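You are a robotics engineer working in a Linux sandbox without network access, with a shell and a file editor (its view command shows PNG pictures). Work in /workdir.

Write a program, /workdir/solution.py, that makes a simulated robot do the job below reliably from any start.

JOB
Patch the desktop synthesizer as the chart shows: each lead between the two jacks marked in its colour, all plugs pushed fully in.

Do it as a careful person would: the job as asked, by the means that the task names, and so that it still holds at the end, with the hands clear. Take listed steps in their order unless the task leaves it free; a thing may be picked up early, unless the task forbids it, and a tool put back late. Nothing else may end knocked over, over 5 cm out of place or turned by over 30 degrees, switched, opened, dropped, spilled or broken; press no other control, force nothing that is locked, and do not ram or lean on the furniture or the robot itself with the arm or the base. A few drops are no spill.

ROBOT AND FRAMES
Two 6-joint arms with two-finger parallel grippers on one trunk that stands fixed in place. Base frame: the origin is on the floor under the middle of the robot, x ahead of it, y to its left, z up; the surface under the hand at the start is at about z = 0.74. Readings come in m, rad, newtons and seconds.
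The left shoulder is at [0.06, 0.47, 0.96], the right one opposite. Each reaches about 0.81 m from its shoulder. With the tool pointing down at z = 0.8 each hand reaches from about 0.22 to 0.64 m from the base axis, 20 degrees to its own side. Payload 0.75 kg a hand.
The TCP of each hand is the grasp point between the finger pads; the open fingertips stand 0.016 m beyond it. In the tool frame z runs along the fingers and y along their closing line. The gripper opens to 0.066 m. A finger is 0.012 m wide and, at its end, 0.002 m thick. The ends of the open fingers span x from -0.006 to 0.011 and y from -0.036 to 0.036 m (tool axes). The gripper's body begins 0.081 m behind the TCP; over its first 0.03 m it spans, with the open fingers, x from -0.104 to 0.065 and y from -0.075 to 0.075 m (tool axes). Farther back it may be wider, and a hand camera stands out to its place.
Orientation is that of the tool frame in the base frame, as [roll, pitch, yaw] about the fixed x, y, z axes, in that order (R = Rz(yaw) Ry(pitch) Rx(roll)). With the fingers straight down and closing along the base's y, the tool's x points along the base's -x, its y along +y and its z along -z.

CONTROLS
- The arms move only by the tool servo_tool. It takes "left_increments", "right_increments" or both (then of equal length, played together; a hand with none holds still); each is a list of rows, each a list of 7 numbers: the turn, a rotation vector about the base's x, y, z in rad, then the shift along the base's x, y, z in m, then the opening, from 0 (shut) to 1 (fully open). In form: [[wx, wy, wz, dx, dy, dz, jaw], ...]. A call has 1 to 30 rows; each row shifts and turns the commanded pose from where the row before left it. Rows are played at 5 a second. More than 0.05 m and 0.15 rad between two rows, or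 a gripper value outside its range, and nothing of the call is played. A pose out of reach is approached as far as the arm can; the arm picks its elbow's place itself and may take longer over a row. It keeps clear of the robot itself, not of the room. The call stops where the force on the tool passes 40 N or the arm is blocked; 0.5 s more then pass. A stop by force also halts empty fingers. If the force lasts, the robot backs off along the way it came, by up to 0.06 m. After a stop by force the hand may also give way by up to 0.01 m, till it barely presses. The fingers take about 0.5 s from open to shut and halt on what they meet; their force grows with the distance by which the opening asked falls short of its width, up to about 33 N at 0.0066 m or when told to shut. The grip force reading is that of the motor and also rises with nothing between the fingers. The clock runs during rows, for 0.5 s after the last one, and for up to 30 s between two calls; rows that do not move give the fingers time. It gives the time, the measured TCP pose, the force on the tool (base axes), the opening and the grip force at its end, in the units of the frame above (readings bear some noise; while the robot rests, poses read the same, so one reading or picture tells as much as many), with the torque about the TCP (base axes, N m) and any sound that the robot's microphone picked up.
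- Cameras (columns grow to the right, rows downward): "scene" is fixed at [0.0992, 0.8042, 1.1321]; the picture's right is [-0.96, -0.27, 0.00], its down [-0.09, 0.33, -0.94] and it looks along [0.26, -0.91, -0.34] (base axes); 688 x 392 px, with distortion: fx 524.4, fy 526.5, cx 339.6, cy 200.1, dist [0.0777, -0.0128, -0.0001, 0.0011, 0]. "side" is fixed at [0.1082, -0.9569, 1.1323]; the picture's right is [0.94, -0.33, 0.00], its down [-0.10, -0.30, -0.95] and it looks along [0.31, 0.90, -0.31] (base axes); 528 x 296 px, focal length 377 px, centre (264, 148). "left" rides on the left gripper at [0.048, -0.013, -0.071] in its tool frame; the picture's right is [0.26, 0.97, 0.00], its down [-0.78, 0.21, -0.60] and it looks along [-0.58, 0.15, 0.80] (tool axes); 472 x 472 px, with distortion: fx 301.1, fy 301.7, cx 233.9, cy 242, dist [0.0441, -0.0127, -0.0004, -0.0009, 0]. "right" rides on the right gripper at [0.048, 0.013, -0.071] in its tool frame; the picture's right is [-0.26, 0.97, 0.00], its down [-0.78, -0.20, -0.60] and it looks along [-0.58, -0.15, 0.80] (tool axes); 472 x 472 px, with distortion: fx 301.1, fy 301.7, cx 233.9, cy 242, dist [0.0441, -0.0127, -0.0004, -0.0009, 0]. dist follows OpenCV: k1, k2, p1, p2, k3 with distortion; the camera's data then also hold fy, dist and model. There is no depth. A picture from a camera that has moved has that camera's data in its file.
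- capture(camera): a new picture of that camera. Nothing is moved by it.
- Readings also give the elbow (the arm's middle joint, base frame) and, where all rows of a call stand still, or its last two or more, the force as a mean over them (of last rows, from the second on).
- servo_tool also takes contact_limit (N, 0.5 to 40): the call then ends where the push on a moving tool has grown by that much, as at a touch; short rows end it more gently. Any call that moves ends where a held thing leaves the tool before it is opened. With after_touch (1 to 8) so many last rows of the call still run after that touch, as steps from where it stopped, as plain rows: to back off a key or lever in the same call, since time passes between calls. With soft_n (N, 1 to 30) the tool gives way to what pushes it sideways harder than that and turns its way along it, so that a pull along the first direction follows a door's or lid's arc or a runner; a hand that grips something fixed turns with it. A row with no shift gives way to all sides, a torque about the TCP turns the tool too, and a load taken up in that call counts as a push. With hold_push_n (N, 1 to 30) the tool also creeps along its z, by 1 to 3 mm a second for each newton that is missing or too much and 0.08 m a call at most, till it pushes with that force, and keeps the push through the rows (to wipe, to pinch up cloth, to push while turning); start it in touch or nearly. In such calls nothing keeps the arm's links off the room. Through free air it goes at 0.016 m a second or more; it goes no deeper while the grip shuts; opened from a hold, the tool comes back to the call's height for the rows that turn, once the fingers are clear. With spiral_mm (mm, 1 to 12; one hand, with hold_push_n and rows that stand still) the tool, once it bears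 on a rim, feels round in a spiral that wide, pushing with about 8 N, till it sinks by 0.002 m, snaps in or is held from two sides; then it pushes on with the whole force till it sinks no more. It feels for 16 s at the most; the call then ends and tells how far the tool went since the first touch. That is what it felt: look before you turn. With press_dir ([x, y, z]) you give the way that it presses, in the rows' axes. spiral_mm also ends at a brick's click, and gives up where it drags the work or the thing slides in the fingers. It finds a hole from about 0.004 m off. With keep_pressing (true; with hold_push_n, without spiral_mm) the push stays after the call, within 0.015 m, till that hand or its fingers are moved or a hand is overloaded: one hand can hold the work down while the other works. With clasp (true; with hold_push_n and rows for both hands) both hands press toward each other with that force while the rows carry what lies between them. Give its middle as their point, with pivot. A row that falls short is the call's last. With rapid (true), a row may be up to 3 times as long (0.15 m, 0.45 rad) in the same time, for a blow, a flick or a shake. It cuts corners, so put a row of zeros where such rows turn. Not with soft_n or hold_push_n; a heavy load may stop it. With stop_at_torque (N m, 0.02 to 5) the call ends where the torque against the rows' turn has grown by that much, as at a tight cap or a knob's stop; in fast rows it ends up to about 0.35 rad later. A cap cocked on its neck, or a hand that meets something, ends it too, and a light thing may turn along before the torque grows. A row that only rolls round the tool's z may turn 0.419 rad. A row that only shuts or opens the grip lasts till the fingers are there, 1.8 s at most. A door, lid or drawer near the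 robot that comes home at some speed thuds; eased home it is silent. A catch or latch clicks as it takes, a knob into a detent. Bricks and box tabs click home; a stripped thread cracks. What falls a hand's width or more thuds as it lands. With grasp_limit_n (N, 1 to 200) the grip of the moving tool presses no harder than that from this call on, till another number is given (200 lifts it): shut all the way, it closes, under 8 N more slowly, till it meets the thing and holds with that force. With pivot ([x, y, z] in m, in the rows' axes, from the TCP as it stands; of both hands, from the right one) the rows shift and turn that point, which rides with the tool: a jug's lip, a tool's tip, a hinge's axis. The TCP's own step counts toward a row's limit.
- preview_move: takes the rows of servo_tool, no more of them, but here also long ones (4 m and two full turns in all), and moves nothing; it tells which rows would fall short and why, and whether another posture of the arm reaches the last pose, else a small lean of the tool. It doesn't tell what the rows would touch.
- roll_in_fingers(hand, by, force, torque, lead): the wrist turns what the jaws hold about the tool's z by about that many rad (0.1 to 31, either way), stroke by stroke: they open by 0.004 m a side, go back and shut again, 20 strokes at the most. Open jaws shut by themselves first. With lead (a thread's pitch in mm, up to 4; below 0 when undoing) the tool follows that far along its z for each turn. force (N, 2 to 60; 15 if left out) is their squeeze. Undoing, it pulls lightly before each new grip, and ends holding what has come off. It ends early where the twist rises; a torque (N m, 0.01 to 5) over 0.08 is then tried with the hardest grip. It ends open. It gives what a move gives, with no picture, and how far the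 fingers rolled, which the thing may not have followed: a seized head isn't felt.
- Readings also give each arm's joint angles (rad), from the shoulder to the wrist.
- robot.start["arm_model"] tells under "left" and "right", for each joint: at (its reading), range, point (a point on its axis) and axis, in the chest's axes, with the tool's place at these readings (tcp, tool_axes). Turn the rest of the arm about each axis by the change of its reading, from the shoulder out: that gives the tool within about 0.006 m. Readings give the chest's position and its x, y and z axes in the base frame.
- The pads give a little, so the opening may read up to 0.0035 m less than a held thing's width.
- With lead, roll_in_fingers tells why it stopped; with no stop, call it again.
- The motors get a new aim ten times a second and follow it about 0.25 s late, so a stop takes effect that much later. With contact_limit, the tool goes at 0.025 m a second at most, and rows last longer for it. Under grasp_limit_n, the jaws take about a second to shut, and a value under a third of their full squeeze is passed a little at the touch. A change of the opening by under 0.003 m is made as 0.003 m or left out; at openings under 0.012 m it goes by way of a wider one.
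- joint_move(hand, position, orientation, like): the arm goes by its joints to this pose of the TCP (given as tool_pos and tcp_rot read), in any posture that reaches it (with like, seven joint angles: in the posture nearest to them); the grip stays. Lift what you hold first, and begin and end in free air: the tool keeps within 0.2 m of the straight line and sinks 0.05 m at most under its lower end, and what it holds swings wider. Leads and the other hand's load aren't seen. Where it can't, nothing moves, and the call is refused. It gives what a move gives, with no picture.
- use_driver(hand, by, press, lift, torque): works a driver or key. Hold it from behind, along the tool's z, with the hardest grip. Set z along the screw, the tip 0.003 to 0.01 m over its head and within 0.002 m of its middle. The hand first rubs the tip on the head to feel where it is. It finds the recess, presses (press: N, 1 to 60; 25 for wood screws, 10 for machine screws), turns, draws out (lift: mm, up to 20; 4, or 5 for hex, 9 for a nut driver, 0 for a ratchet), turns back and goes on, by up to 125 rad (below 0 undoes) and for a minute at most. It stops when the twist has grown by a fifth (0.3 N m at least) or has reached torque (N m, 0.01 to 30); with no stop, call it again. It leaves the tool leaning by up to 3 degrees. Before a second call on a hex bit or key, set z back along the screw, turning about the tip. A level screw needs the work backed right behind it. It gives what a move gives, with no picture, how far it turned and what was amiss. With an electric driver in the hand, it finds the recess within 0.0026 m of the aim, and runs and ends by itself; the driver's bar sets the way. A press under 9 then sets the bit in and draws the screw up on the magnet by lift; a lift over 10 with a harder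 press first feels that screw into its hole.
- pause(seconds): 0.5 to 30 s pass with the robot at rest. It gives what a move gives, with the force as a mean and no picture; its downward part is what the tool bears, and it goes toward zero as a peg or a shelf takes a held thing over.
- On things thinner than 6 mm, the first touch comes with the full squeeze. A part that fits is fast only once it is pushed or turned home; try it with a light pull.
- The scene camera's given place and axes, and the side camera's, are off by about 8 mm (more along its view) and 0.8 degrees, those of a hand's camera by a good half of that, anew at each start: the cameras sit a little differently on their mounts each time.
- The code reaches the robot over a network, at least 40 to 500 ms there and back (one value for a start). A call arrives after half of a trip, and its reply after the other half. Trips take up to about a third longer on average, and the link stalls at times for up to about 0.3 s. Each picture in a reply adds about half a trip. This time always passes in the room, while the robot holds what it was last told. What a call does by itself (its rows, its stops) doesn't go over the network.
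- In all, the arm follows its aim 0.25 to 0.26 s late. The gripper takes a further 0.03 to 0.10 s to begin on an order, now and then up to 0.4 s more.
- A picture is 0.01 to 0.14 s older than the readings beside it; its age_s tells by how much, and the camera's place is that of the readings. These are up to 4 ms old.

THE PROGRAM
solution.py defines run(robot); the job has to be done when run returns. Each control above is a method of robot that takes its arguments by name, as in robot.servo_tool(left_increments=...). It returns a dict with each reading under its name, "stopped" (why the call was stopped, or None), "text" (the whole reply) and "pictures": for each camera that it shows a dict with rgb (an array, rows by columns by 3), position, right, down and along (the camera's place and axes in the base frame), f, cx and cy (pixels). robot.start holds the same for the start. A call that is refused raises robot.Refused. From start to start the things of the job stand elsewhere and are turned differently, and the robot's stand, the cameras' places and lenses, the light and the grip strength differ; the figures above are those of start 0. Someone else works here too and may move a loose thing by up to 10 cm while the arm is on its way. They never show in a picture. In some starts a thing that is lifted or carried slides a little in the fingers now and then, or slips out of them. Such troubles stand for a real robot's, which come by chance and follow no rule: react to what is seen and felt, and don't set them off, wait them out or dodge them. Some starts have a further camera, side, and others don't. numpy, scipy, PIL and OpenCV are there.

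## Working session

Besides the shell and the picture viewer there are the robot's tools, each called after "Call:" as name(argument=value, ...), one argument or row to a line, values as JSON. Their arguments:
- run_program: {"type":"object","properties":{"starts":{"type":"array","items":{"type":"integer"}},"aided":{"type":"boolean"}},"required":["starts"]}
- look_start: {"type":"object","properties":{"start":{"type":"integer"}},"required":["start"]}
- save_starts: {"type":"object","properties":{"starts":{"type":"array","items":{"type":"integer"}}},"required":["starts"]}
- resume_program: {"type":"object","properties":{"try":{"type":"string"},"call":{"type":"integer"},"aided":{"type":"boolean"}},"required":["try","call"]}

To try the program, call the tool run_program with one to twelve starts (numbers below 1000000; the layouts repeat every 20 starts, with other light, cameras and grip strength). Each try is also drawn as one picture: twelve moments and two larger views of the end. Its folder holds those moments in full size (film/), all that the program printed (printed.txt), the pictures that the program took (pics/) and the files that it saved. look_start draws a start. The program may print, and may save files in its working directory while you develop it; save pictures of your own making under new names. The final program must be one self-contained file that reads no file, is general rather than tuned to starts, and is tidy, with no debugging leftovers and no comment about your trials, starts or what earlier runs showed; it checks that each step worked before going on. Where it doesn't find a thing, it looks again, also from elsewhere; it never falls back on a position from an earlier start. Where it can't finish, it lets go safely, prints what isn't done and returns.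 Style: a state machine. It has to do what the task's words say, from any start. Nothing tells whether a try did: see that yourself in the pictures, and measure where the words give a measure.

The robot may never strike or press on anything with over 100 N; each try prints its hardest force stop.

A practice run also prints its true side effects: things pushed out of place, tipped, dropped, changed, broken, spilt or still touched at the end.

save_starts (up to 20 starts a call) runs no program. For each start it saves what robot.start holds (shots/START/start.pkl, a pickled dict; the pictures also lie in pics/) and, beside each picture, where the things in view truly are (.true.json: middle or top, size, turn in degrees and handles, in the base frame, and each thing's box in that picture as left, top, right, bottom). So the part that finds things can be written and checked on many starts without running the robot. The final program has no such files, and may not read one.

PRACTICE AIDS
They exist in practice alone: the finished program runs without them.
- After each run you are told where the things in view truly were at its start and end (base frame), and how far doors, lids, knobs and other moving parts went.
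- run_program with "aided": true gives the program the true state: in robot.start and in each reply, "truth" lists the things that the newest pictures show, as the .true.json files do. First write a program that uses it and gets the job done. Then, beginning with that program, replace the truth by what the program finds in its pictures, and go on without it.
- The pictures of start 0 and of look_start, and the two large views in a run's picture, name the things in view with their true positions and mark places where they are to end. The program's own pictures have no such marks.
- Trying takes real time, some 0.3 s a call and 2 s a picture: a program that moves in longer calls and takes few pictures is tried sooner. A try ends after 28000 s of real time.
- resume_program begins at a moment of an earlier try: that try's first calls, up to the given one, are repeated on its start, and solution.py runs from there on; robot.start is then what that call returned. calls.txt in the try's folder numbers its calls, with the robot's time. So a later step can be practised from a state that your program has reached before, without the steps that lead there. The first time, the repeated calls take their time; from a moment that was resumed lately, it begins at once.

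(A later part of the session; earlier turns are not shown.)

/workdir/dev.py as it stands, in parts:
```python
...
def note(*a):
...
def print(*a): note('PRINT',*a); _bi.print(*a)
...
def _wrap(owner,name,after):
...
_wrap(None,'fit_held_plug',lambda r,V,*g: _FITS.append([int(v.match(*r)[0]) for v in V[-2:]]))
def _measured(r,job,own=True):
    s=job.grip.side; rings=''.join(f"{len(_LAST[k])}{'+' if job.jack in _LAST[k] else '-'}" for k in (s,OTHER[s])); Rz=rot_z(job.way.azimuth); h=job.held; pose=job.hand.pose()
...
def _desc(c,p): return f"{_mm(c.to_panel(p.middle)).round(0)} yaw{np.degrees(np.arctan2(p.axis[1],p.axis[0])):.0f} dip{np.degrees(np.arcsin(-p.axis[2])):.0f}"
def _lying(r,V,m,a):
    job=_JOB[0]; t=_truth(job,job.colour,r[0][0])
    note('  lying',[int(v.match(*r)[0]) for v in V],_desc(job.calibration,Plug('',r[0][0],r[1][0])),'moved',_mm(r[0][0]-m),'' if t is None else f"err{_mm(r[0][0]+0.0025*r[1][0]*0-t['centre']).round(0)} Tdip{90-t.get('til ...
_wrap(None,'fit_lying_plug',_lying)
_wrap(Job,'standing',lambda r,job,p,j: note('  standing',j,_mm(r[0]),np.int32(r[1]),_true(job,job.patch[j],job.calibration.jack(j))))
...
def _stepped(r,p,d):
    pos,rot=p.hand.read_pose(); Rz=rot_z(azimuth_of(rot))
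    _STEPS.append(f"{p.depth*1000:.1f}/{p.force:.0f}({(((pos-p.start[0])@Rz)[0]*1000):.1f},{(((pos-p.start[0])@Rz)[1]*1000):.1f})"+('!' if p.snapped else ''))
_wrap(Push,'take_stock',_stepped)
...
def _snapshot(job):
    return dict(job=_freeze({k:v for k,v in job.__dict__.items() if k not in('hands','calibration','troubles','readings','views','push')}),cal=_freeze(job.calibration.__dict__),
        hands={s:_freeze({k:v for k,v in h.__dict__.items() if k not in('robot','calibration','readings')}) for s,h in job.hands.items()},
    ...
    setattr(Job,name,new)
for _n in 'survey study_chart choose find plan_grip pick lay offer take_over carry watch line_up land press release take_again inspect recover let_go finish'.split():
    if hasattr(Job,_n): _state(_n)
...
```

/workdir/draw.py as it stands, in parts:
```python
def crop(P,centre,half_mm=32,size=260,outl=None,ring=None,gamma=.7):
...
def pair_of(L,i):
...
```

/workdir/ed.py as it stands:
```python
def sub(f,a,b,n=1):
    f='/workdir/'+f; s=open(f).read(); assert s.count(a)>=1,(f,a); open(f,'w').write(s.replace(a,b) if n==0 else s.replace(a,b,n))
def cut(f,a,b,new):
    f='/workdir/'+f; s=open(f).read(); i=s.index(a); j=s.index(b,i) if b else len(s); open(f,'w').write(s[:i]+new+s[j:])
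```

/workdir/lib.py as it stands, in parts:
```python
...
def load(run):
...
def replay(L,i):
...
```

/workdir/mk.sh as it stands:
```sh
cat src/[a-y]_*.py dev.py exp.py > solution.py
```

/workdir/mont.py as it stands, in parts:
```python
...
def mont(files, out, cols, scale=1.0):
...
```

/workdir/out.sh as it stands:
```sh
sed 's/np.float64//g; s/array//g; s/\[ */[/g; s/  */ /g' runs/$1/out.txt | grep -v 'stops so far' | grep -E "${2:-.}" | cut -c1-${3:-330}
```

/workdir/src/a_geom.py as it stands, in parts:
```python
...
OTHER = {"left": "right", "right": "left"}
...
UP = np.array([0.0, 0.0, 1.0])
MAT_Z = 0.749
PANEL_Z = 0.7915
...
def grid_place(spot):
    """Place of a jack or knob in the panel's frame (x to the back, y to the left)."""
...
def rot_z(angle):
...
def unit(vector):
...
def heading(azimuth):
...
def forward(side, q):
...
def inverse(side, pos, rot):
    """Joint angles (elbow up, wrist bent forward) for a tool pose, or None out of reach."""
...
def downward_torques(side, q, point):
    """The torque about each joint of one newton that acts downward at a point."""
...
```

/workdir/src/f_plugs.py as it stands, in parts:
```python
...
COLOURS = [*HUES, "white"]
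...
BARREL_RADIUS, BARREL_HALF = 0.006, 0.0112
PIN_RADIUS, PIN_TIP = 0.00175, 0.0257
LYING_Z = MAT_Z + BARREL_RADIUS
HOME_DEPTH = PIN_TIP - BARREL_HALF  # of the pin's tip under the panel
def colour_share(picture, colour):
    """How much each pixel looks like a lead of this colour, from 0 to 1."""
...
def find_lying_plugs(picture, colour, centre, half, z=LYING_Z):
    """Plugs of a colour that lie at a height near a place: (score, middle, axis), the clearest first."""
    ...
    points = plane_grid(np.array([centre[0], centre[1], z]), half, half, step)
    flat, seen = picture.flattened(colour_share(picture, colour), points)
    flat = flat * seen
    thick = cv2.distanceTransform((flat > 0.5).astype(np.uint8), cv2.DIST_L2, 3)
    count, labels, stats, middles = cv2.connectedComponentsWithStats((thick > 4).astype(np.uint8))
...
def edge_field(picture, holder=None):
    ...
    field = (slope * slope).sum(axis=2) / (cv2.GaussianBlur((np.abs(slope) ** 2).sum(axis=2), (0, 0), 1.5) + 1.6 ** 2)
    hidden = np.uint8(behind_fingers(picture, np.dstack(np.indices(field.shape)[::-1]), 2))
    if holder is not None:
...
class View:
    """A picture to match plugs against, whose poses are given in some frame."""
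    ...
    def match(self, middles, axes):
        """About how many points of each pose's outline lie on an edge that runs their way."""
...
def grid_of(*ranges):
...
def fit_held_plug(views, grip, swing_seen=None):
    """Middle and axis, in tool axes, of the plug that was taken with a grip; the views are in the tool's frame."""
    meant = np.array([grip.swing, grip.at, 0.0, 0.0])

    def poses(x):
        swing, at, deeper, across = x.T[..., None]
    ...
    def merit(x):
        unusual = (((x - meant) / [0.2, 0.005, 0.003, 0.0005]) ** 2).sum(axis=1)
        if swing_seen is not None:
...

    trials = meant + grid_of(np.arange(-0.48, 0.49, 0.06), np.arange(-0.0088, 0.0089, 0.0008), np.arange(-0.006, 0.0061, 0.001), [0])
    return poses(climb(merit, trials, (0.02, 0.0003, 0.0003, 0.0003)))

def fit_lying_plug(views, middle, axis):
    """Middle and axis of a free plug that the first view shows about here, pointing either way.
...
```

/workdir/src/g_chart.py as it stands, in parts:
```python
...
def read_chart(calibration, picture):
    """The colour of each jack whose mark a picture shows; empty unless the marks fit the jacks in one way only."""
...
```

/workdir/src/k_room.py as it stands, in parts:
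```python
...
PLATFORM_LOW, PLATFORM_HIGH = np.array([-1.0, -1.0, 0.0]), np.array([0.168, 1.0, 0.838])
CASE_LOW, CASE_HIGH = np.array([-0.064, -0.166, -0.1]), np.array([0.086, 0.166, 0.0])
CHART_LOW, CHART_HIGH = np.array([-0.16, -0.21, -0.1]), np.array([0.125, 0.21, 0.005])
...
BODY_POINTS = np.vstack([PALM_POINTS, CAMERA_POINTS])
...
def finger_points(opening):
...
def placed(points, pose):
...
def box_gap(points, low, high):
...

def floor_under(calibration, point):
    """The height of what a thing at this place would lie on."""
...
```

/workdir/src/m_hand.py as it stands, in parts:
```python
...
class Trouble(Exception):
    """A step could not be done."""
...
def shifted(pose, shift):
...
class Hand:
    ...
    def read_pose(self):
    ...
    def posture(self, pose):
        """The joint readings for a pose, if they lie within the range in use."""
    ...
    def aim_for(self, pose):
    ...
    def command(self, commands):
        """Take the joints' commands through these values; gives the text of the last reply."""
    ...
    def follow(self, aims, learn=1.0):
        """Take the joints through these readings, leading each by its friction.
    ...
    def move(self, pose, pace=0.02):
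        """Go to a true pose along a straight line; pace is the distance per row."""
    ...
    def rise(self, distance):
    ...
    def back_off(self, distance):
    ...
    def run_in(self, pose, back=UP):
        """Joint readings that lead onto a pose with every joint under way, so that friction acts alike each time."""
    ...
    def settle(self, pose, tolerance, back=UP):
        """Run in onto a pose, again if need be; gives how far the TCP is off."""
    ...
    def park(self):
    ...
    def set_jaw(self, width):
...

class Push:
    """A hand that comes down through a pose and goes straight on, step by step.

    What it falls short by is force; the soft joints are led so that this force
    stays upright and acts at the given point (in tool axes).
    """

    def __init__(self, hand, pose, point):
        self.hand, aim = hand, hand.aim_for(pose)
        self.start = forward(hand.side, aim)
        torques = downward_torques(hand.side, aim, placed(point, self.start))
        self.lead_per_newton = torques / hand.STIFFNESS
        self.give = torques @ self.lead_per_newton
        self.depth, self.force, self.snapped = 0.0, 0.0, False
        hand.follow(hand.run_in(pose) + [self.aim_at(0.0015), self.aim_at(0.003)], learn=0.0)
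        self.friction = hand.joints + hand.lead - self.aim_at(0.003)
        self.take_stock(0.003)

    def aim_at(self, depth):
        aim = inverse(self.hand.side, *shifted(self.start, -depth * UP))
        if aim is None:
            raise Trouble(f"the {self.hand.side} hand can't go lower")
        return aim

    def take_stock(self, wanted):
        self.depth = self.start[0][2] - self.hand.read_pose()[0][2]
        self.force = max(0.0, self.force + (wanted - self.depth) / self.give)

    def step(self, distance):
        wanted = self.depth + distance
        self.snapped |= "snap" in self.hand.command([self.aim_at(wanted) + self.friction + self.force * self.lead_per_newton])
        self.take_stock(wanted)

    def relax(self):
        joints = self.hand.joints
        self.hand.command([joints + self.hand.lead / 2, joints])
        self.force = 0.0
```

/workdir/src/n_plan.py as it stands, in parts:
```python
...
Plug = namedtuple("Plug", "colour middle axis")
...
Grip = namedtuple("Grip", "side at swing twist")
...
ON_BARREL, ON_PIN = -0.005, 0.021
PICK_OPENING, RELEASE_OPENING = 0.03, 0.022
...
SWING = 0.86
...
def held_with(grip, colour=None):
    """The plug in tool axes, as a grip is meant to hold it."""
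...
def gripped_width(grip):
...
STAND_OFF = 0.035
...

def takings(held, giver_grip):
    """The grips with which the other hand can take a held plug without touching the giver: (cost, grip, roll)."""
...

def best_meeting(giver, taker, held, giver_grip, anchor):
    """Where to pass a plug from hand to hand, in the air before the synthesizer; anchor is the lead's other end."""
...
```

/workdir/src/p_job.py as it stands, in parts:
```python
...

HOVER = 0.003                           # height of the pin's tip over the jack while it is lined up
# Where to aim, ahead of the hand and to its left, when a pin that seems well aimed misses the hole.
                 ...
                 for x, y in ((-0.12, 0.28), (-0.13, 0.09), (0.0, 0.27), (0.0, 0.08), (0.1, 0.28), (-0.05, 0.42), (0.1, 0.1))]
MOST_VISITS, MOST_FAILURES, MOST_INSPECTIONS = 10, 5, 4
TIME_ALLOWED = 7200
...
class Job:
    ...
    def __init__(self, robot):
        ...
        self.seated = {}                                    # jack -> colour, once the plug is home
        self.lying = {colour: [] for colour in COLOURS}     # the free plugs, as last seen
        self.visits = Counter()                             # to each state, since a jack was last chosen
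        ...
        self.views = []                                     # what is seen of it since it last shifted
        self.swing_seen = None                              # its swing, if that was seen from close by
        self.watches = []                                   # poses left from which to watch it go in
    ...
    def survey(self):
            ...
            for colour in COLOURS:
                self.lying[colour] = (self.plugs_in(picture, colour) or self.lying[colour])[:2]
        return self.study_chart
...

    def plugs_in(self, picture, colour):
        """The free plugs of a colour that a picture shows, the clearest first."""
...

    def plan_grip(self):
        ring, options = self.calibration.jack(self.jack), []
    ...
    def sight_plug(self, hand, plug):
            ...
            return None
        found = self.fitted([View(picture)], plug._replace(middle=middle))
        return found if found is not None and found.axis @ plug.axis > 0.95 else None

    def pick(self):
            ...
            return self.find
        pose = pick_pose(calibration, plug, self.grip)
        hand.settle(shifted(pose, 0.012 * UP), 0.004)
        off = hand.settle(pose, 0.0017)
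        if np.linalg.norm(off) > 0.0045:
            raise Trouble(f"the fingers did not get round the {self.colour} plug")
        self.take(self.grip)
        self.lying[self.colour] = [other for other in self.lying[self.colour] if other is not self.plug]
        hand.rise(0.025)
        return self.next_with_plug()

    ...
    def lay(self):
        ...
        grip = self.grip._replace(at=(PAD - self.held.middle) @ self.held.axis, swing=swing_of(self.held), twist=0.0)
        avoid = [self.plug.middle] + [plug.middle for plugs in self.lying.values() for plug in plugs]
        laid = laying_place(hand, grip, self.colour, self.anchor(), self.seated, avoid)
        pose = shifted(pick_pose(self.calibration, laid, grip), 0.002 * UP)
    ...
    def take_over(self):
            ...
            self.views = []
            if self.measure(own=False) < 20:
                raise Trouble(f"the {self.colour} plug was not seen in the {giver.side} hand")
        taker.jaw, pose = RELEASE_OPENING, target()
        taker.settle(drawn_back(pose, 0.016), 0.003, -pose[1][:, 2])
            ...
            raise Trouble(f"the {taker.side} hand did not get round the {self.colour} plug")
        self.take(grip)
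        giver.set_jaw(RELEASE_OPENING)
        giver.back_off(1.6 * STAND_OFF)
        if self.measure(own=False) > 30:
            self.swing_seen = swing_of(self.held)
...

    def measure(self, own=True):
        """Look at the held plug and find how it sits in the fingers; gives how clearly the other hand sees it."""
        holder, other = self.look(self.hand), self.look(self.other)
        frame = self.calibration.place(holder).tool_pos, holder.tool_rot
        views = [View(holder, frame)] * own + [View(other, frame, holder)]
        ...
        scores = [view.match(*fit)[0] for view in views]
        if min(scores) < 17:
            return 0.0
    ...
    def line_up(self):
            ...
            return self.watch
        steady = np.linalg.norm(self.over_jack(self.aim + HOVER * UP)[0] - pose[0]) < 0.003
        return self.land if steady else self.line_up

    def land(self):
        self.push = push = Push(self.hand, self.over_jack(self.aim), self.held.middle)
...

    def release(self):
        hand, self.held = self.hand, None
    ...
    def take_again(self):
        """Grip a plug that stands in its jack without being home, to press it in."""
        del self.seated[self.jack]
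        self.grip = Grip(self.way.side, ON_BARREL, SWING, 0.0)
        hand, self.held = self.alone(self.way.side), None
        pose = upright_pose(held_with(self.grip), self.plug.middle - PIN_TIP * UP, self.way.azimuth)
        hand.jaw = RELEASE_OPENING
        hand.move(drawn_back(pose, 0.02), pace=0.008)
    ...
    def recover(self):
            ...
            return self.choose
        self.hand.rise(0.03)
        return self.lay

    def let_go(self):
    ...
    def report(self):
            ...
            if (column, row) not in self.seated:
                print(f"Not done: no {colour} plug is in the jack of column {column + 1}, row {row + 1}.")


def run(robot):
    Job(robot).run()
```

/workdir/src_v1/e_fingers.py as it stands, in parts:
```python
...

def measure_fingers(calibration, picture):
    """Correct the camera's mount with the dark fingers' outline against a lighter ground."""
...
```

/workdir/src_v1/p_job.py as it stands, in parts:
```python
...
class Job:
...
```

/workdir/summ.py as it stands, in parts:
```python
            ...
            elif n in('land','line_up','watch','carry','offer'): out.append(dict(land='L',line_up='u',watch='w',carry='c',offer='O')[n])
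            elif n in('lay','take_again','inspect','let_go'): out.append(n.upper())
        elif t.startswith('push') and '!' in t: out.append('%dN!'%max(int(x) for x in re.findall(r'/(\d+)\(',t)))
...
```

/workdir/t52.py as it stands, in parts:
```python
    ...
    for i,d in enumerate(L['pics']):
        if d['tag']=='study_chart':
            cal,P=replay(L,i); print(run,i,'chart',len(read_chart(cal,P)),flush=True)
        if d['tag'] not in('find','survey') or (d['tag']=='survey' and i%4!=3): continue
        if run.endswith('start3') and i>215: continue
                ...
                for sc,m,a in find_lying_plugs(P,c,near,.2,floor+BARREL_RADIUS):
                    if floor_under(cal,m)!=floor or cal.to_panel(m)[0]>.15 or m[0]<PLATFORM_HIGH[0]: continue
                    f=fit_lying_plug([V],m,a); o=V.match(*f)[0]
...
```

```bash
cd /workdir && python3 - <<'E'
from ed import *
sub('src/f_plugs.py',"""    flat, seen = picture.flattened(colour_share(picture, colour), points)
    flat = flat * seen
""","""    flat, seen = picture.flattened(colour_share(picture, colour) * ~finger_mask(picture), points)
    flat = flat * seen
""")
sub('src/f_plugs.py',"""np.uint8(behind_fingers(picture, np.dstack(np.indices(field.shape)[::-1]), 2))""","np.uint8(finger_mask(picture))")
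sub('src/e_fingers.py',"""def measure_fingers(""","""def finger_mask(picture):
    return behind_fingers(picture, np.dstack(np.indices(picture.grey.shape)[::-1]), 2)


def measure_fingers(""")
sub('src/k_room.py',"""CASE_LOW, CASE_HIGH""","""DESK_LOW, DESK_HIGH = np.array([-0.205, -0.44, -0.1]), np.array([0.16, 0.44, 0.1])
CASE_LOW, CASE_HIGH""")
sub('t52.py',"cal.to_panel(m)[0]>.15 or","box_gap(cal.to_panel(m)[None],DESK_LOW,DESK_HIGH)>0 or")
sub('t52.py',"        if d['tag']=='study_chart':\n            cal,P=replay(L,i); print(run,i,'chart',len(read_chart(cal,P)),flush=True)\n","")
E
time (OMP_NUM_THREADS=1 python3 t52.py 020_start3 020_start0 020_start11 &  OMP_NUM_THREADS=1 python3 t52.py 020_start1 020_start13 020_start15; wait); python3 t53.py
sed -i "s/^T=sorted.*/T=[]; F=sorted([r for r in rows if r[3]=='F' and r[4]>.62],key=lambda r:-r[5])[:40]/" t54.py; python3 t54.py
```

```text
red T 65 pattern [0.71 0.82 0.96 0.99 0.99] outline [33. 57. 58. 66. 71. 72. 77.]
red S 42 pattern [0.52 0.59 0.8  0.97 0.97] outline [12. 25. 28. 41. 48. 50. 52.]
red F 49 pattern [0.52 0.59 0.73 0.84 0.88] outline [20. 22. 23. 30. 40. 40. 49.]
orange T 166 pattern [0.7  0.8  0.97 1.   1.  ] outline [28. 47. 62. 72. 80. 81. 86.]
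orange S 4 pattern [0.76 0.77 0.83 0.86 0.87] outline [22. 22. 23. 27. 34. 36. 37.]
orange F 250 pattern [0.51 0.55 0.6  0.81 0.94] outline [16. 24. 27. 37. 44. 47. 56.]
yellow T 65 pattern [0.65 0.77 0.96 0.99 0.99] outline [22. 62. 67. 75. 80. 81. 85.]
yellow S 41 pattern [0.61 0.64 0.78 0.97 0.97] outline [17. 27. 27. 39. 58. 60. 61.]
yellow F 221 pattern [0.51 0.6  0.71 0.85 0.94] outline [11. 21. 22. 30. 41. 43. 49.]
green T 90 pattern [0.71 0.9  0.97 0.99 0.99] outline [24. 53. 56. 63. 72. 74. 85.]
green S 49 pattern [0.53 0.6  0.85 0.97 0.98] outline [23. 24. 26. 39. 46. 46. 54.]
green F 46 pattern [0.58 0.58 0.63 0.7  0.88] outline [22. 22. 22. 27. 39. 41. 41.]
white T 128 pattern [0.62 0.76 0.89 0.97 0.99] outline [31. 44. 55. 75. 85. 88. 93.]
white S 8 pattern [0.6  0.6  0.7  0.96 0.96] outline [20. 23. 26. 40. 52. 54. 55.]
white F 583 pattern [0.5  0.53 0.69 0.86 0.94] outline [ 4. 12. 14. 23. 33. 38. 54.]
real	3m27.404s
user	5m52.285s
sys	0m14.962s
```

View /workdir/v/a.png

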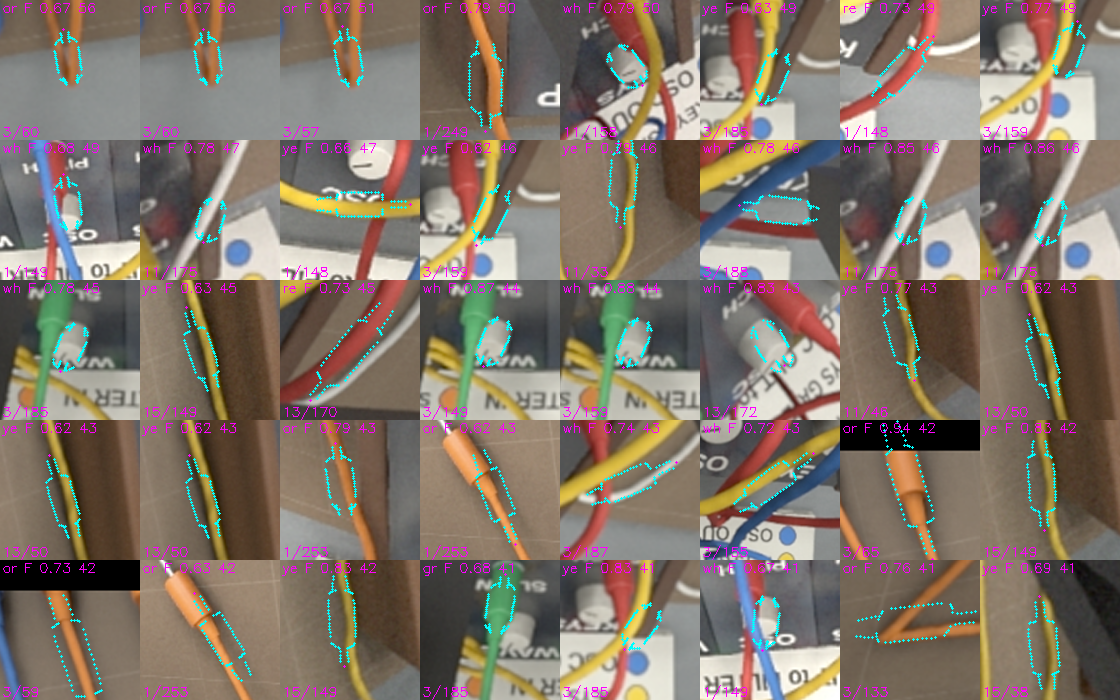

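```bash
cd /workdir && cat > t57.py <<'E'
from lib import *
def cable_at(pictures,ring):
    circle=np.array([heading(a) for a in np.linspace(0,2*np.pi,48,endpoint=False)])
    out={}
    for c in COLOURS:
        pts=ring+np.vstack([r*circle for r in ((.0082,) if c=='white' else (.004,.006,.0078))])+(.0007 if c=='white' else .002)*UP
        out[c]=int((np.min([P.sample(colour_share(P,c),P.pixels(pts)) for P in pictures],axis=0)>.5).sum())
    return out
ims=[]
for s in (0,1,3,11,13,15):
    L=load(f'020_start{s}/'); last=None; line=[]
    for i,d in enumerate(L['pics'][:-1]):
        if d['tag'] in('watch','line_up') and d['state']!=last and L['pics'][i+1]['state']==d['state']:
            last=d['state']; J,cal,A,B=pair_of(L,i); o=cable_at([A,B],cal.jack(J['jack'])); o={k[:2]:v for k,v in o.items() if v}
            if o:
                line.append(f"p{i}{d['tag'][0]} {J['patch'][J['jack']][:2]} {o}")
                if len(ims)<48 and not(s==1 and 165<i<204):
                    for P in (A,B): im=crop(P,cal.jack(J['jack']),20,140); cv2.putText(im,f"{s}/{i} {o}".replace("'",""),(2,10),0,.35,(255,0,255),1); ims.append(im)
    print(s,line)
mont(ims,'v/a.png',8,1.0)
E
python3 t57.py
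```

```text
0 []
1 ["p159w wh {'ye': 51}", "p161l wh {'ye': 53}", "p167w wh {'ye': 50}", "p169l wh {'ye': 40}", "p175w wh {'ye': 50}", "p177l wh {'ye': 40}", "p183w wh {'ye': 47}", "p185l wh {'ye': 37}", "p191w wh {'ye': 51}", "p193l wh {'ye': 39}", "p204w wh {'ye': 42}", "p206l wh {'ye': 27}"]
3 []
11 []
13 []
15 []
```

View /workdir/v/a.png

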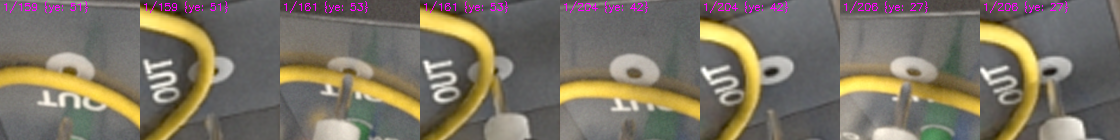

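```bash
cd /workdir && python3 - <<'E'
from ed import *
# --- perception
sub('src/f_plugs.py',"""    trials = meant + grid_of(np.arange(-0.48, 0.49, 0.06), np.arange(-0.0088, 0.0089, 0.0008), np.arange(-0.006, 0.0061, 0.001), [0])
""","""    trials = meant + grid_of(swivel * np.linspace(-2.4, 2.4, round(80 * swivel) + 1), np.arange(-0.0088, 0.0089, 0.0008),
                             np.arange(-0.006, 0.0061, 0.001), [0])
""")
sub('src/f_plugs.py',"""    meant = np.array([grip.swing, grip.at, 0.0, 0.0])
""","""    meant = np.array([grip.swing, grip.at, 0.0, 0.0])
    swivel = 0.5 if grip.at > BARREL_HALF else 0.2      # its cable turns a plug that is held by the pin more easily
""")
sub('src/f_plugs.py',"[0.2, 0.005, 0.003, 0.0005]","[swivel, 0.005, 0.003, 0.0005]")
open('src/f_plugs.py','a').write('''

def cable_at(pictures, ring):
    """The way to push a cable that all these pictures show lying on or against a jack; None if there is none."""
    circle = np.array([heading(angle) for angle in np.linspace(0, 2 * np.pi, 48, endpoint=False)])
    for colour in COLOURS:
        radii, height = ((0.0082,), 0.0007) if colour == "white" else ((0.004, 0.006, 0.0078), 0.002)
        offsets = np.vstack([radius * circle for radius in radii])
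        shares = [picture.sample(colour_share(picture, colour), picture.pixels(ring + offsets + height * UP)) for picture in pictures]
        covered = offsets[np.min(shares, axis=0) > 0.5, :2]
        if len(covered) >= 4 * len(radii):
            across = np.linalg.eigh(np.cov(covered.T))[1][:, 0]
            return np.append(across if across @ covered.mean(axis=0) > 0 else -across, 0.0)
    return None
''')
# --- hand
cut('src/m_hand.py','class Push:',None,'''class Push:
    """A hand that goes straight down or up from a pose, step by step.

    What it falls short by is force; the soft joints are led so that this force
    stays upright and acts at the given point (in tool axes).
    """

    def __init__(self, hand, pose, point):
        self.hand, self.pose, aim = hand, pose, hand.aim_for(pose)
        self.start = forward(hand.side, aim)
        torques = downward_torques(hand.side, aim, placed(point, self.start))
        self.lead_per_newton = torques / hand.STIFFNESS
        self.give = torques @ self.lead_per_newton
        self.friction = np.zeros(6)
        self.depth, self.force, self.heard = 0.0, 0.0, ""

    def aim_at(self, depth):
        aim = inverse(self.hand.side, *shifted(self.start, -depth * UP))
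        if aim is None:
            raise Trouble(f"the {self.hand.side} hand can't go lower")
        return aim

    def take_stock(self, wanted):
        self.depth = self.start[0][2] - self.hand.read_pose()[0][2]
        self.force += (wanted - self.depth) / self.give

    def step(self, distance):
        if self.force * distance < 0:
            self.force = 0.0
        wanted = self.depth + distance
        self.heard += self.hand.command([self.aim_at(wanted) + self.friction + self.force * self.lead_per_newton])
        self.take_stock(wanted)

    def land(self):
        """Come down through the pose, and on until something is in the way."""
        hand = self.hand
        hand.follow(hand.run_in(self.pose) + [self.aim_at(0.0015), self.aim_at(0.003)], learn=0.0)
        self.friction = hand.joints + hand.lead - self.aim_at(0.003)
        self.take_stock(0.003)
        while self.force < 5.5 and self.depth < 0.005:
            self.step(0.0025)

    def press(self, depth, force):
        """Go on down until a snap is heard, or as far as this depth or force; gives whether it snapped."""
        while "snap" not in self.heard and self.force < force and self.depth < depth:
            self.step(0.004)
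        self.relax()
        return "snap" in self.heard

    def pull(self, height, force):
        """Go up by a height, with this force at the most; gives whether it got there."""
        self.friction = np.sign(self.aim_at(-0.005) - self.aim_at(0.0)) * self.hand.TRAIL
        while self.force > -force and self.depth > -height:
            self.step(-0.005)
        self.relax()
        return self.depth <= -height

    def relax(self):
        joints = self.hand.joints
        self.hand.command([joints + self.hand.lead / 2, joints])
        self.force = 0.0
''')
# --- planning
cut('src/n_plan.py','def takings(held','def best_meeting','''def taking_gaps(held, grip, roll):
    """How far the taker's fingertips, and the rest of it, stay from the hand that gives a plug."""
    pose, fingers = taking_pose(held, (np.zeros(3), np.eye(3)), grip, roll), finger_points(RELEASE_OPENING)
    taker_body, taker_fingers = placed(BODY_POINTS, pose), placed(fingers, pose)
    return (cdist(taker_fingers, fingers).min(),
            min(cdist(taker_body, np.vstack([BODY_POINTS, fingers])).min(), cdist(taker_fingers, BODY_POINTS).min()))


def takings(held, giver_grip):
    """The grips with which the other hand can take a held plug without touching the giver: (cost, grip, roll)."""
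    side = OTHER[giver_grip.side]
    grips = ([Grip(side, ON_BARREL, SWING, 0.0)] if giver_grip.at == ON_PIN
             else [Grip(side, ON_PIN, swing, 0.0) for swing in (1.85, -1.85, 2.15, -2.15)])
    found = []
    for grip, roll in itertools.product(grips, np.arange(-np.pi, np.pi, np.pi / 12)):
        tips, bodies = taking_gaps(held, grip, roll)
        if abs(np.sin(roll)) > 0.6 and tips > 0.003 and bodies > 0.03:
            found.append((np.cos(roll) ** 2 + 2 * np.exp((0.005 - tips) / 0.003) + np.exp((0.03 - bodies) / 0.015), grip, roll))
    return found


''')
# --- job
cut('src/p_job.py','    def plugs_in(self','    def plan_grip','''    def plugs_in(self, picture, colour, least):
        """The free plugs of a colour that a picture shows at least this clearly, the clearest first."""
        calibration, view = self.calibration, View(picture)
        near = picture.on_level([picture.centre - [0, 90]], LYING_Z)[0]
        standing = [calibration.jack(jack) + height * UP for jack in self.seated if self.seated[jack] == colour
                    for height in (-0.01, 0.0, 0.01, 0.02)]
        found = []
        for floor in (MAT_Z, PANEL_Z):
            for likeness, middle, axis in find_lying_plugs(picture, colour, near, 0.2, floor + BARREL_RADIUS):
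                sight = unit(middle - picture.pos)
                if (likeness > 0.65 and floor_under(calibration, middle) == floor and on_desk(calibration, middle)
                        and all(np.linalg.norm(np.cross(point - picture.pos, sight)) > 0.008 for point in standing)):
                    clearness, plug = self.fitted([view], Plug(colour, middle, axis))
                    found.append((likeness * clearness, plug))
        return [plug for clearness, plug in sorted(found, key=lambda entry: -entry[0]) if clearness > least]

    @staticmethod
    def fitted(views, plug):
        """How clearly these views show a lying plug's outline, and the plug's pose by that outline."""
        middles, axes = fit_lying_plug(views, plug.middle, plug.axis)
        scores = [view.match(middles, axes)[0] for view in views]
        return max(scores[0] - 10, np.mean(scores)), Plug(plug.colour, middles[0], axes[0])

    def find(self):
        calibration, failures = self.calibration, self.failures[self.jack]
        known = [calibration.to_panel(plug.middle)[:2] for plug in self.lying[self.colour]]
        start = known[0] if known else grid_place(self.jack)[:2]
        for place in known + sorted(SEARCH_PLACES, key=lambda place: np.linalg.norm(start - place)):
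            local = [*place, LYING_Z - PANEL_Z]
            y = calibration.from_panel(local)[1]
            hand = self.alone(self.way.side if abs(y) < 0.15 else "left" if y > 0 else "right")
            picture = self.look_from(hand, local, *SEARCH_VIEWS[failures % len(SEARCH_VIEWS)])
            plugs = self.plugs_in(picture, self.colour, 32 - 2 * failures)[:3]
            if not plugs:
                continue
            pictures, pose = [picture], orbit_pose(hand, plugs[0], self.seated)
            if pose is not None:
                hand.move(pose, pace=0.03)
                pictures.append(self.look(hand))
            views = [View(calibration.place(picture)) for picture in pictures]
            plugs = [plug for clearness, plug in (self.fitted(views, plug) for plug in plugs) if clearness > 48 - 3 * failures]
            if plugs:
                self.lying[self.colour] = plugs[:2]
                return self.plan_grip
        self.lying[self.colour] = []
        raise Trouble(f"no free {self.colour} plug was found")

''')
sub('src/p_job.py',"self.plugs_in(picture, colour) or","self.plugs_in(picture, colour, 42) or")
sub('src/p_job.py',"MOST_VISITS, MOST_FAILURES","""# The azimuth, lean and distance from which they are looked at, search after search.
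SEARCH_VIEWS = [(0.1, -0.3, 0.23), (0.5, -0.1, 0.22), (-0.3, -0.45, 0.25)]
MOST_VISITS, MOST_FAILURES""")
sub('src/p_job.py',"""        found = self.fitted([View(picture)], plug._replace(middle=middle))
        return found if found is not None and found.axis @ plug.axis > 0.95 else None
""","""        clearness, found = self.fitted([View(picture)], plug._replace(middle=middle))
        return found if clearness > 33 and found.axis @ plug.axis > 0.95 else None
""")
sub('src/k_room.py',"def floor_under(",'''def on_desk(calibration, point):
    return point[0] > PLATFORM_HIGH[0] and box_gap(calibration.to_panel([point]), DESK_LOW, DESK_HIGH) < 0


def floor_under(''')
sub('src/p_job.py',"""        pose = pick_pose(calibration, plug, self.grip)
        hand.settle(shifted(pose, 0.012 * UP), 0.004)
""","""        hand.jaw, pose = gripped_width(self.grip) + 2 * CLEARANCE, pick_pose(calibration, plug, self.grip)
        hand.settle(shifted(pose, 0.012 * UP), 0.004)
""")
sub('src/p_job.py',"HOVER = 0.003 ","CLEARANCE = 0.006                       # of each finger from a lying plug: little, so that no cable is caught with it\nHOVER = 0.003 ")
sub('src/p_job.py',"""        avoid = [self.plug.middle] + [plug.middle for plugs in self.lying.values() for plug in plugs]
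""","""        avoid = [self.plug.middle] + [plug.middle - back * plug.axis for plugs in self.lying.values() for plug in plugs
                                      for back in (0.0, 0.08, 0.16)]
""")
sub('src/p_job.py',"""            if self.measure(own=False) < 20:
                raise Trouble(f"the {self.colour} plug was not seen in the {giver.side} hand")
""","""            seen = self.measure(own=False, least=38)
            if not seen or taker.posture(target()) is None or taking_gaps(self.held, grip, roll)[1] < 0.015:
                if self.visits["take_over"] > 4:
                    raise Trouble(f"the {self.colour} plug could not be taken from the {giver.side} hand")
                taker.setbacks.append(taker.joints)
                taker.back_off(STAND_OFF)
                return self.offer
""")
sub('src/p_job.py',"if self.measure(own=False) > 30:","if self.measure(own=False, least=30):")
sub('src/p_job.py',"""    def measure(self, own=True):
        \"\"\"Look at the held plug and find how it sits in the fingers; gives how clearly the other hand sees it.\"\"\"
        holder, other = self.look(self.hand), self.look(self.other)
""","""    def measure(self, own=True, least=17):
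        \"\"\"Look at the held plug and find how it sits in the fingers; gives how clearly the other hand sees it, or 0.\"\"\"
        holder, other = self.pictures = self.look(self.hand), self.look(self.other)
""")
sub('src/p_job.py',"if min(scores) < 17:","if min(scores) < least:")
sub('src/p_job.py',"""        self.swing_seen = None                              # its""","""        self.pictures = ()                                  # the last ones of it, by either hand
        self.swing_seen = None                              # its""")
cut('src/p_job.py','    def land(self):','    def release','''    def sweep(self):
        """Push a cable that lies at the jack aside with the pin, passing beside the hole."""
        hand, way = self.hand, cable_at(self.pictures, self.calibration.jack(self.jack))
        beside = 0.005 * (-1) ** self.visits["sweep"] * np.cross(UP, way)
        start, end = (self.over_jack(beside + reach * way + 0.0006 * UP) for reach in (-0.008, 0.024))
        hand.settle(shifted(start, 0.006 * UP), 0.003)
        hand.settle(start, 0.001)
        hand.move(end, pace=0.003)
        hand.rise(0.012)
        self.views = []
        return self.line_up

    def land(self):
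        self.push = Push(self.hand, self.over_jack(self.aim), self.held.middle)
        self.push.land()
        self.measure()
        tip = self.tip()
        if tip[2] < -0.003 and np.linalg.norm(tip[:2]) < 0.0025:
            return self.press
        if np.linalg.norm(tip[:2]) > 0.001:
            self.aim = np.clip(self.aim - 0.6 * tip * [1, 1, 0], -0.003, 0.003)
        else:
            self.aim = self.aim + rot_z(self.way.azimuth) @ NUDGES[self.visits["land"] % len(NUDGES)]
        self.push.relax()
        self.check_hold()
        if self.visits["land"] % 3:
            return self.land
        self.hand.rise(0.008)
        return self.watch

    def press(self):
        if self.push.press(HOME_DEPTH + 0.008, 30) or (self.measure() and self.tip()[2] < 0.0018 - HOME_DEPTH):
            return self.release
        if self.visits["press"] >= 3:
            return self.release
        return self.draw_out

    def draw_out(self):
        """Draw a plug that would not go home straight out of its jack, to begin afresh."""
        if not Push(self.hand, self.hand.pose(), self.held.middle).pull(HOME_DEPTH + 0.002, 25):
            return self.release
        self.hand.rise(0.01)
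        self.views, self.swing_seen = [], None
        return self.carry

''')
sub('src/p_job.py',"""        steady = np""","""        if self.visits["sweep"] < 4 and cable_at(self.pictures, self.calibration.jack(self.jack)) is not None:
            return self.sweep
        steady = np""")
sub('src/p_job.py',"""        self.take(self.grip)
        hand.rise(0.03)
        return self.carry
""","""        self.take(self.grip)
        return self.draw_out
""")
sub('dev.py',"'readings','views','push')","'readings','views','push','pictures')")
sub('dev.py',"line_up land press","line_up sweep land press draw_out")
sub('dev.py',"def _measured(r,job,own=True):","def _measured(r,job,own=True,least=0):")
sub('dev.py',"('!' if p.snapped else '')","('!' if 'snap' in p.heard else '')")
sub('dev.py',"def _lying(r,V,m,a):\n    job=_JOB[0];","def _lying(r,V,m,a):\n    job=_JOB[0]\n    if len(V)==1 and _TAG[0]!='pick': return\n    pass;")
sub('dev.py',"_RES=[]","_wrap(None,'cable_at',lambda r,*a: r is None or note('  cable',r.round(2)))\n_RES=[]")
sub('summ.py',"('lay','take_again',","('lay','sweep','draw_out','take_again',")
E
cat > exp.py <<'E'
RESUME=('020_start1',111)
def HALT(job,name): return name=='find'
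E
sh mk.sh && python3 -c "import solution" && rm -f out.txt; grep -n "def release" -A 12 src/p_job.py
```

```text
426:    def release(self):
427-        hand, self.held = self.hand, None
428-        self.seated[self.jack] = self.colour
429-        hand.set_jaw(RELEASE_OPENING)
430-        hand.back_off(0.025)
431-        pictures = [self.look(hand), self.look(self.other)]
432-        self.other.park()
433-        return self.choose if self.is_home(pictures, self.jack) else self.take_again
434-
435-    # ---- checking ----
436-
437-    def standing(self, pictures, jack):
438-        """How far a jack's plug stands out beyond home, and how clearly each picture shows it."""
```

```bash
cd /workdir && python3 - <<'E'
from ed import *
sub('src/m_hand.py',"        self.friction = np.zeros(6)\n","        self.friction = np.sign(self.aim_at(0.005) - aim) * hand.TRAIL\n")
sub('src/m_hand.py',"        self.friction = np.sign(self.aim_at(-0.005) - self.aim_at(0.0)) * self.hand.TRAIL\n","")
sub('src/m_hand.py',"        self.heard += self.hand.command([self.aim_at(wanted) + self.friction + self.force * self.lead_per_newton])",
"        lead = np.sign(distance) * self.friction + self.force * self.lead_per_newton\n        self.heard += self.hand.command([self.aim_at(wanted) + lead])")
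cut('src/p_job.py','    def press(self):','    # ---- checking','''    def press(self):
        home = self.push.press(HOME_DEPTH + 0.008, 30) or (self.measure() and self.tip()[2] < 0.0018 - HOME_DEPTH)
        return self.release if home or self.visits["press"] > 4 else self.draw_out

    def draw_out(self):
        """Draw a plug that would not go home straight out of its jack, to begin afresh."""
        self.push = Push(self.hand, self.hand.pose(), self.held.middle)
        if not self.push.pull(HOME_DEPTH + 0.002, 25):
            return self.press
        self.hand.rise(0.01)
        self.views, self.swing_seen = [], None
        return self.carry

    def release(self):
        hand, self.held = self.hand, None
        self.seated[self.jack] = self.colour
        hand.set_jaw(RELEASE_OPENING)
        hand.back_off(0.025)
        pictures = [self.look(hand), self.look(self.other)]
        self.other.park()
        if not self.is_home(pictures, self.jack):
            if self.visits["release"] < 4:
                return self.take_again
            self.proud.add(self.jack)
        return self.choose

''')
sub('src/p_job.py',"        self.lying = {colour","        self.proud = set()                                  # jacks whose plug would not go all the way in\n        self.lying = {colour")
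sub('src/p_job.py',"""                print(f"Not done: no {colour} plug is in the jack of column {column + 1}, row {row + 1}.")
""","""                print(f"Not done: no {colour} plug is in the jack of column {column + 1}, row {row + 1}.")
            elif (column, row) in self.proud:
                print(f"Not done: the {colour} plug in column {column + 1}, row {row + 1} is not fully in.")
""")
sub('src/p_job.py',"""        self.hand.rise(0.03)
        return self.lay
""","""        if np.linalg.norm(self.tip() + 0.009 * UP) < 0.008:
            return self.draw_out
        self.hand.rise(0.03)
        return self.lay
""")
sub('src/p_job.py',"\"\"\"Grip a plug that stands in its jack without being home, to press it in.\"\"\"","\"\"\"Grip a plug that stands in its jack without being home.\"\"\"")
sub('src/p_job.py',"""        del self.seated[self.jack]
        self.grip = Grip(self.way.side, ON_BARREL, SWING, 0.0)
        hand, self.held = self.alone(self.way.side), None
        pose = upright_pose(held_with(self.grip), self.plug.middle - PIN_TIP * UP, self.way.azimuth)
""","""        hand, grip = self.alone(self.way.side), Grip(self.way.side, ON_BARREL, SWING, 0.0)
        pose = upright_pose(held_with(grip), self.plug.middle - PIN_TIP * UP, self.way.azimuth)
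        self.proud.add(self.jack)
""")
sub('src/p_job.py',"""        self.take(self.grip)
        return self.draw_out
""","""        self.take(grip)
        del self.seated[self.jack]
        return self.draw_out
""")
sub('src/p_job.py',"""        if not self.is_home(pictures, self.jack):
            if self.visits["release"] < 4:
                return self.take_again
            self.proud.add(self.jack)
        return self.choose
""","""        if self.is_home(pictures, self.jack):
            self.proud.discard(self.jack)
            return self.choose
        self.proud.add(self.jack)
        return self.take_again if self.visits["release"] < 4 else self.choose
""")
sub('src/p_job.py',"""self.way.azimuth)
        self.proud.add(self.jack)
""","""self.way.azimuth)
""")
E
sh mk.sh && python3 -c "import solution" && rm -f out.txt
```

```text
(no output)
```

Call:
resume_program(
  try="020_start1",
  call=506,
  aided=true,
)

```text
start 1: the program crashed; ended at 1114 s after 44 calls; force stops 0; side effects: none; picture: runs/021_start1/film.png
truly, at the start (base frame, m): green patch lead middle [0.467, 0.326, 0.751]; green patch plug middle [0.336, 0.343, 0.755], turned -89.0 degrees; green patch plug middle [0.336, 0.308, 0.755], turned -90.0 degrees; red patch lead middle [0.468, 0.256, 0.751]; red patch plug middle [0.337, 0.273, 0.755], turned -89.0 degrees; red patch plug middle [0.337, 0.238, 0.755], turned -90.0 degrees; white patch lead middle [0.468, 0.186, 0.751]; white patch plug middle [0.337, 0.203, 0.755], turned -89.0 degrees; white patch plug middle [0.338, 0.168, 0.755], turned -90.0 degrees; yellow patch lead middle [0.472, -0.234, 0.751]; yellow patch plug middle [0.341, -0.217, 0.755], turned -89.0 degrees; yellow patch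 plug middle [0.341, -0.252, 0.755], turned -90.0 degrees; orange patch lead middle [0.473, -0.304, 0.751]; orange patch plug middle [0.342, -0.287, 0.755], turned -89.0 degrees; orange patch plug middle [0.342, -0.322, 0.755], turned -90.0 degrees; blue patch lead middle [0.473, -0.374, 0.751]
truly, at the end (base frame, m): green patch lead middle [0.546, -0.021, 0.84]; green patch plug middle [0.458, 0.001, 0.801], turned -120.0 degrees; green patch plug middle [0.458, -0.051, 0.801], turned -113.0 degrees; red patch lead middle [0.535, 0.068, 0.815]; red patch plug middle [0.458, 0.053, 0.801], turned 150.0 degrees; red patch plug middle [0.457, 0.105, 0.801], turned -88.0 degrees; white patch lead middle [0.493, 0.089, 0.808]; white patch plug middle [0.389, 0.196, 0.755], turned -96.0 degrees; white patch plug middle [0.417, -0.051, 0.801], turned -64.0 degrees; yellow patch lead middle [0.461, -0.029, 0.825]; yellow patch plug middle [0.415, 0.105, 0.801], turned -158.0 degrees; yellow patch plug middle [0.459, -0.103, 0.801], turned -85.0 degrees; orange patch lead middle [0.476, -0.303, 0.751]; orange patch plug middle [0.343, -0.287, 0.755], turned -89.0 degrees; orange patch plug middle [0.348, -0.321, 0.755], turned -88.0 degrees; blue patch lead middle [0.518, 0.043, 0.837]
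Traceback (most recent call last):
  File "solution.py", line 2122, in run
    _pk.dump(dict(start=robot.start,states=_STATES),open('states.pkl','wb'))
    ~~~~~~~~^^^^^^^^^^^^^^^^^^^^^^^^^^^^^^^^^^^^^^^^^^^^^^^^^^^^^^^^^^^^^^^^
_pickle.PicklingError: Can't pickle <class '<run_path>.Job'>: import of module '<run_path>' failed
```

```bash
cd /workdir && sed -i "s/'push','pictures')/'push','pictures','survey')/" dev.py && sh out.sh 021_start1; ls runs/021_start1/pics | head -30 | tr '\n' ' '
```

```text
[506 p-1] #0 watch az-0.3
[509 p1] meas 2-1- [[46, 43]] 2 tip [2.8 2.1 13. ] tilt [-3. 1.5] held 49.9 [-5. -3.8 -0.1] T3/3
[509 p1] #1 line_up az-0.3
[510 p1] settle [1.2 -0.1 3.2]
[513 p1] settle [-0.1 -1.7 0.6] [-0.3 1.3 -1.7] [-0.2 -0.5 0.4]
[515 p3] meas 2-1- [[40, 63], [39, 62]] 4 tip [-0.2 -0.4 3.6] tilt [-0.2 0.1] held 50.0 [-4.9 -3.8 0.1] T0/0
[515 p3] cable [0.98 -0.22 0. ]
[515 p3] #2 sweep 
[515 p3] cable [0.98 -0.22 0. ]
[516 p3] settle [1.1 0. 0.6]
[517 p3] settle [-0.4 -0. 0.2]
[519 p3] #3 line_up az-0.3
[521 p3] settle [-0.2 -0. 3.5] [-0.3 -0.1 0.2]
[523 p5] meas 3+2+ [[44, 61]] 2 tip [-0.8 0. 2.9] tilt [-0.2 0. ] held 49.8 [-4.9 -3.9 0.1] T1/0
[523 p5] #4 land 
[532 p7] meas 3+2+ [[34, 48], [36, 42]] 4 tip [1.5 -0.1 -6.3] tilt [-0.9 -0.4] held 51.1 [-4.7 -3.8 0.1] T3/1
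[532 p7] push 1.6/1(1.2,0.3) 1.6/2(1.6,0.1) 1.6/3(2.0,-0.2) 3.1/3(2.0,-0.0) 3.8/4(2.2,0.1) 4.3/5(2.2,0.0) 6.8/5(2.1,-0.1)
[532 p7] #5 press 
[544 p7] TEXT ['heard: snap']
[545 p7] push 7.7/6(2.1,-0.1) 7.9/8(2.3,-0.3) 8.0/10(2.6,-0.3) 8.2/12(2.6,-0.4) 8.3/13(2.7,-0.5) 8.5/15(2.6,-0.5) 8.7/17(2.6,-0.5) 8.8/19(2.6,-0.5) 9.1/20(2.6,-0.5) 9.3/22(2.5,-0.4) 9.7/24(2.3,-0.4) 16.5/22(0.5,-0.1)!
[545 p7] #6 release 
[550 p9] standing (3, 2) -0.2 [42 70] T[0.417, -0.051, 0.801] 1
[550 p9] HALT
[550 p9] END 9 t 1114.0 real 171
563_left.json 563_left.png 564_right.json 564_right.png 569_left.json 569_left.png 570_right.json 570_right.png 577_left.json 577_left.png 578_right.json 578_right.png 587_left.json 587_left.png 588_right.json 588_right.png 604_left.json 604_left.png 605_right.json 605_right.png 
```

```bash
cd /workdir && python3 - <<'E'
from ed import *
cut('src/m_hand.py','    def step(self, distance):','    def land(self):','''    def step(self, distance):
        """Drive the hand on by a distance: in part as travel, and in part as the force that it takes up if it is held."""
        if self.force * distance < 0:
            self.force = 0.0
        wanted = self.depth + SHARE * distance
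        self.force += (1 - SHARE) * distance / self.give
        lead = np.sign(distance) * self.friction + self.force * self.lead_per_newton
        self.heard += self.hand.command([self.aim_at(wanted) + lead])
        self.take_stock(wanted)

''')
E
cat > exp.py <<'E'
RESUME=('020_start1',111)
SHARE=0.3
def HALT(job,name): return name=='find'
E
sh mk.sh && python3 -c "import solution" && rm -f out.txt
```

```text
(no output)
```

Call:
resume_program(
  try="020_start1",
  call=506,
  aided=true,
)

```text
start 1: the program ran to its end; ended at 1103 s after 36 calls; force stops 0; side effects: none; picture: runs/022_start1/film.png
truly, at the start (base frame, m): green patch lead middle [0.467, 0.326, 0.751]; green patch plug middle [0.336, 0.343, 0.755], turned -89.0 degrees; green patch plug middle [0.336, 0.308, 0.755], turned -90.0 degrees; red patch lead middle [0.468, 0.256, 0.751]; red patch plug middle [0.337, 0.273, 0.755], turned -89.0 degrees; red patch plug middle [0.337, 0.238, 0.755], turned -90.0 degrees; white patch lead middle [0.468, 0.186, 0.751]; white patch plug middle [0.337, 0.203, 0.755], turned -89.0 degrees; white patch plug middle [0.338, 0.168, 0.755], turned -90.0 degrees; yellow patch lead middle [0.472, -0.234, 0.751]; yellow patch plug middle [0.341, -0.217, 0.755], turned -89.0 degrees; yellow patch plug middle [0.341, -0.252, 0.755], turned -90.0 degrees; orange patch lead middle [0.473, -0.304, 0.751]; orange patch plug middle [0.342, -0.287, 0.755], turned -89.0 degrees; orange patch plug middle [0.342, -0.322, 0.755], turned -90.0 degrees; blue patch lead middle [0.473, -0.374, 0.751]
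truly, at the end (base frame, m): green patch lead middle [0.546, -0.021, 0.84]; green patch plug middle [0.458, 0.001, 0.801], turned -120.0 degrees; green patch plug middle [0.459, -0.051, 0.801], turned -113.0 degrees; red patch lead middle [0.535, 0.068, 0.815]; red patch plug middle [0.458, 0.053, 0.801], turned 149.0 degrees; red patch plug middle [0.457, 0.105, 0.801], turned -87.0 degrees; white patch lead middle [0.493, 0.088, 0.808]; white patch plug middle [0.389, 0.196, 0.755], turned -96.0 degrees; white patch plug middle [0.416, -0.051, 0.801], turned -63.0 degrees; yellow patch lead middle [0.461, -0.029, 0.825]; yellow patch plug middle [0.415, 0.105, 0.801], turned -158.0 degrees; yellow patch plug middle [0.459, -0.103, 0.801], turned -85.0 degrees; orange patch lead middle [0.476, -0.303, 0.751]; orange patch plug middle [0.343, -0.287, 0.755], turned -89.0 degrees; orange patch plug middle [0.348, -0.321, 0.755], turned -88.0 degrees; blue patch lead middle [0.518, 0.043, 0.837]
```

```bash
cd /workdir && sh out.sh 022_start1
```

```text
[506 p-1] #0 watch az-0.3
[509 p1] meas 2-1- [[47, 41]] 2 tip [3. 2.2 12.9] tilt [-2.6 1.5] held 49.6 [-5. -3.8 -0. ] T3/3
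[509 p1] #1 line_up az-0.3
[510 p1] settle [1.5 -0.2 3.3]
[511 p1] settle [0.1 -0.2 -0.5]
[513 p3] meas 2-1- [[42, 63], [43, 61]] 4 tip [-0.4 -0.1 2.4] tilt [-0.5 -0. ] held 50.0 [-4.9 -3.9 0.1] T1/1
[513 p3] cable [0.99 -0.17 0. ]
[513 p3] #2 sweep 
[513 p3] cable [0.99 -0.17 0. ]
[514 p3] settle [0.1 -0.5 0.1]
[515 p3] settle [-0.2 -0.2 0.4]
[517 p3] #3 line_up az-0.3
[520 p3] settle [-0.5 -0.5 4.5] [-0.3 0.8 1.5] [0.5 -0.7 0.4]
[522 p5] meas 3+2+ [[42, 64]] 2 tip [0.5 -0.6 3.4] tilt [-0.1 -0.4] held 50.2 [-4.8 -3.8 0.1] T1/0
[522 p5] #4 land 
[531 p7] meas 3+2+ [[26, 54], [26, 55]] 4 tip [1.4 0.5 -6.6] tilt [0.7 -0. ] held 49.7 [-4.8 -4. 0.1] T0/1
[531 p7] push 1.1/1(0.6,-0.1) 1.2/2(0.7,-0.2) 2.4/3(0.7,0.3) 2.8/3(0.8,0.1) 2.9/5(1.0,-0.4) 4.1/5(0.8,-0.1) 6.9/5(0.7,0.0)
[531 p7] #5 press 
[536 p7] TEXT ['heard: snap']
[537 p7] push 8.0/6(0.5,-0.1) 8.8/8(0.9,-0.5) 9.4/9(1.1,-0.3) 9.8/11(1.1,-0.3) 13.8/11(0.8,-0.1)!
[537 p7] #6 release 
[542 p9] standing (3, 2) 0.5 [45 62] T[0.416, -0.051, 0.801] 0
[542 p9] HALT
[542 p9] END 9 t 1102.3 real 135
```

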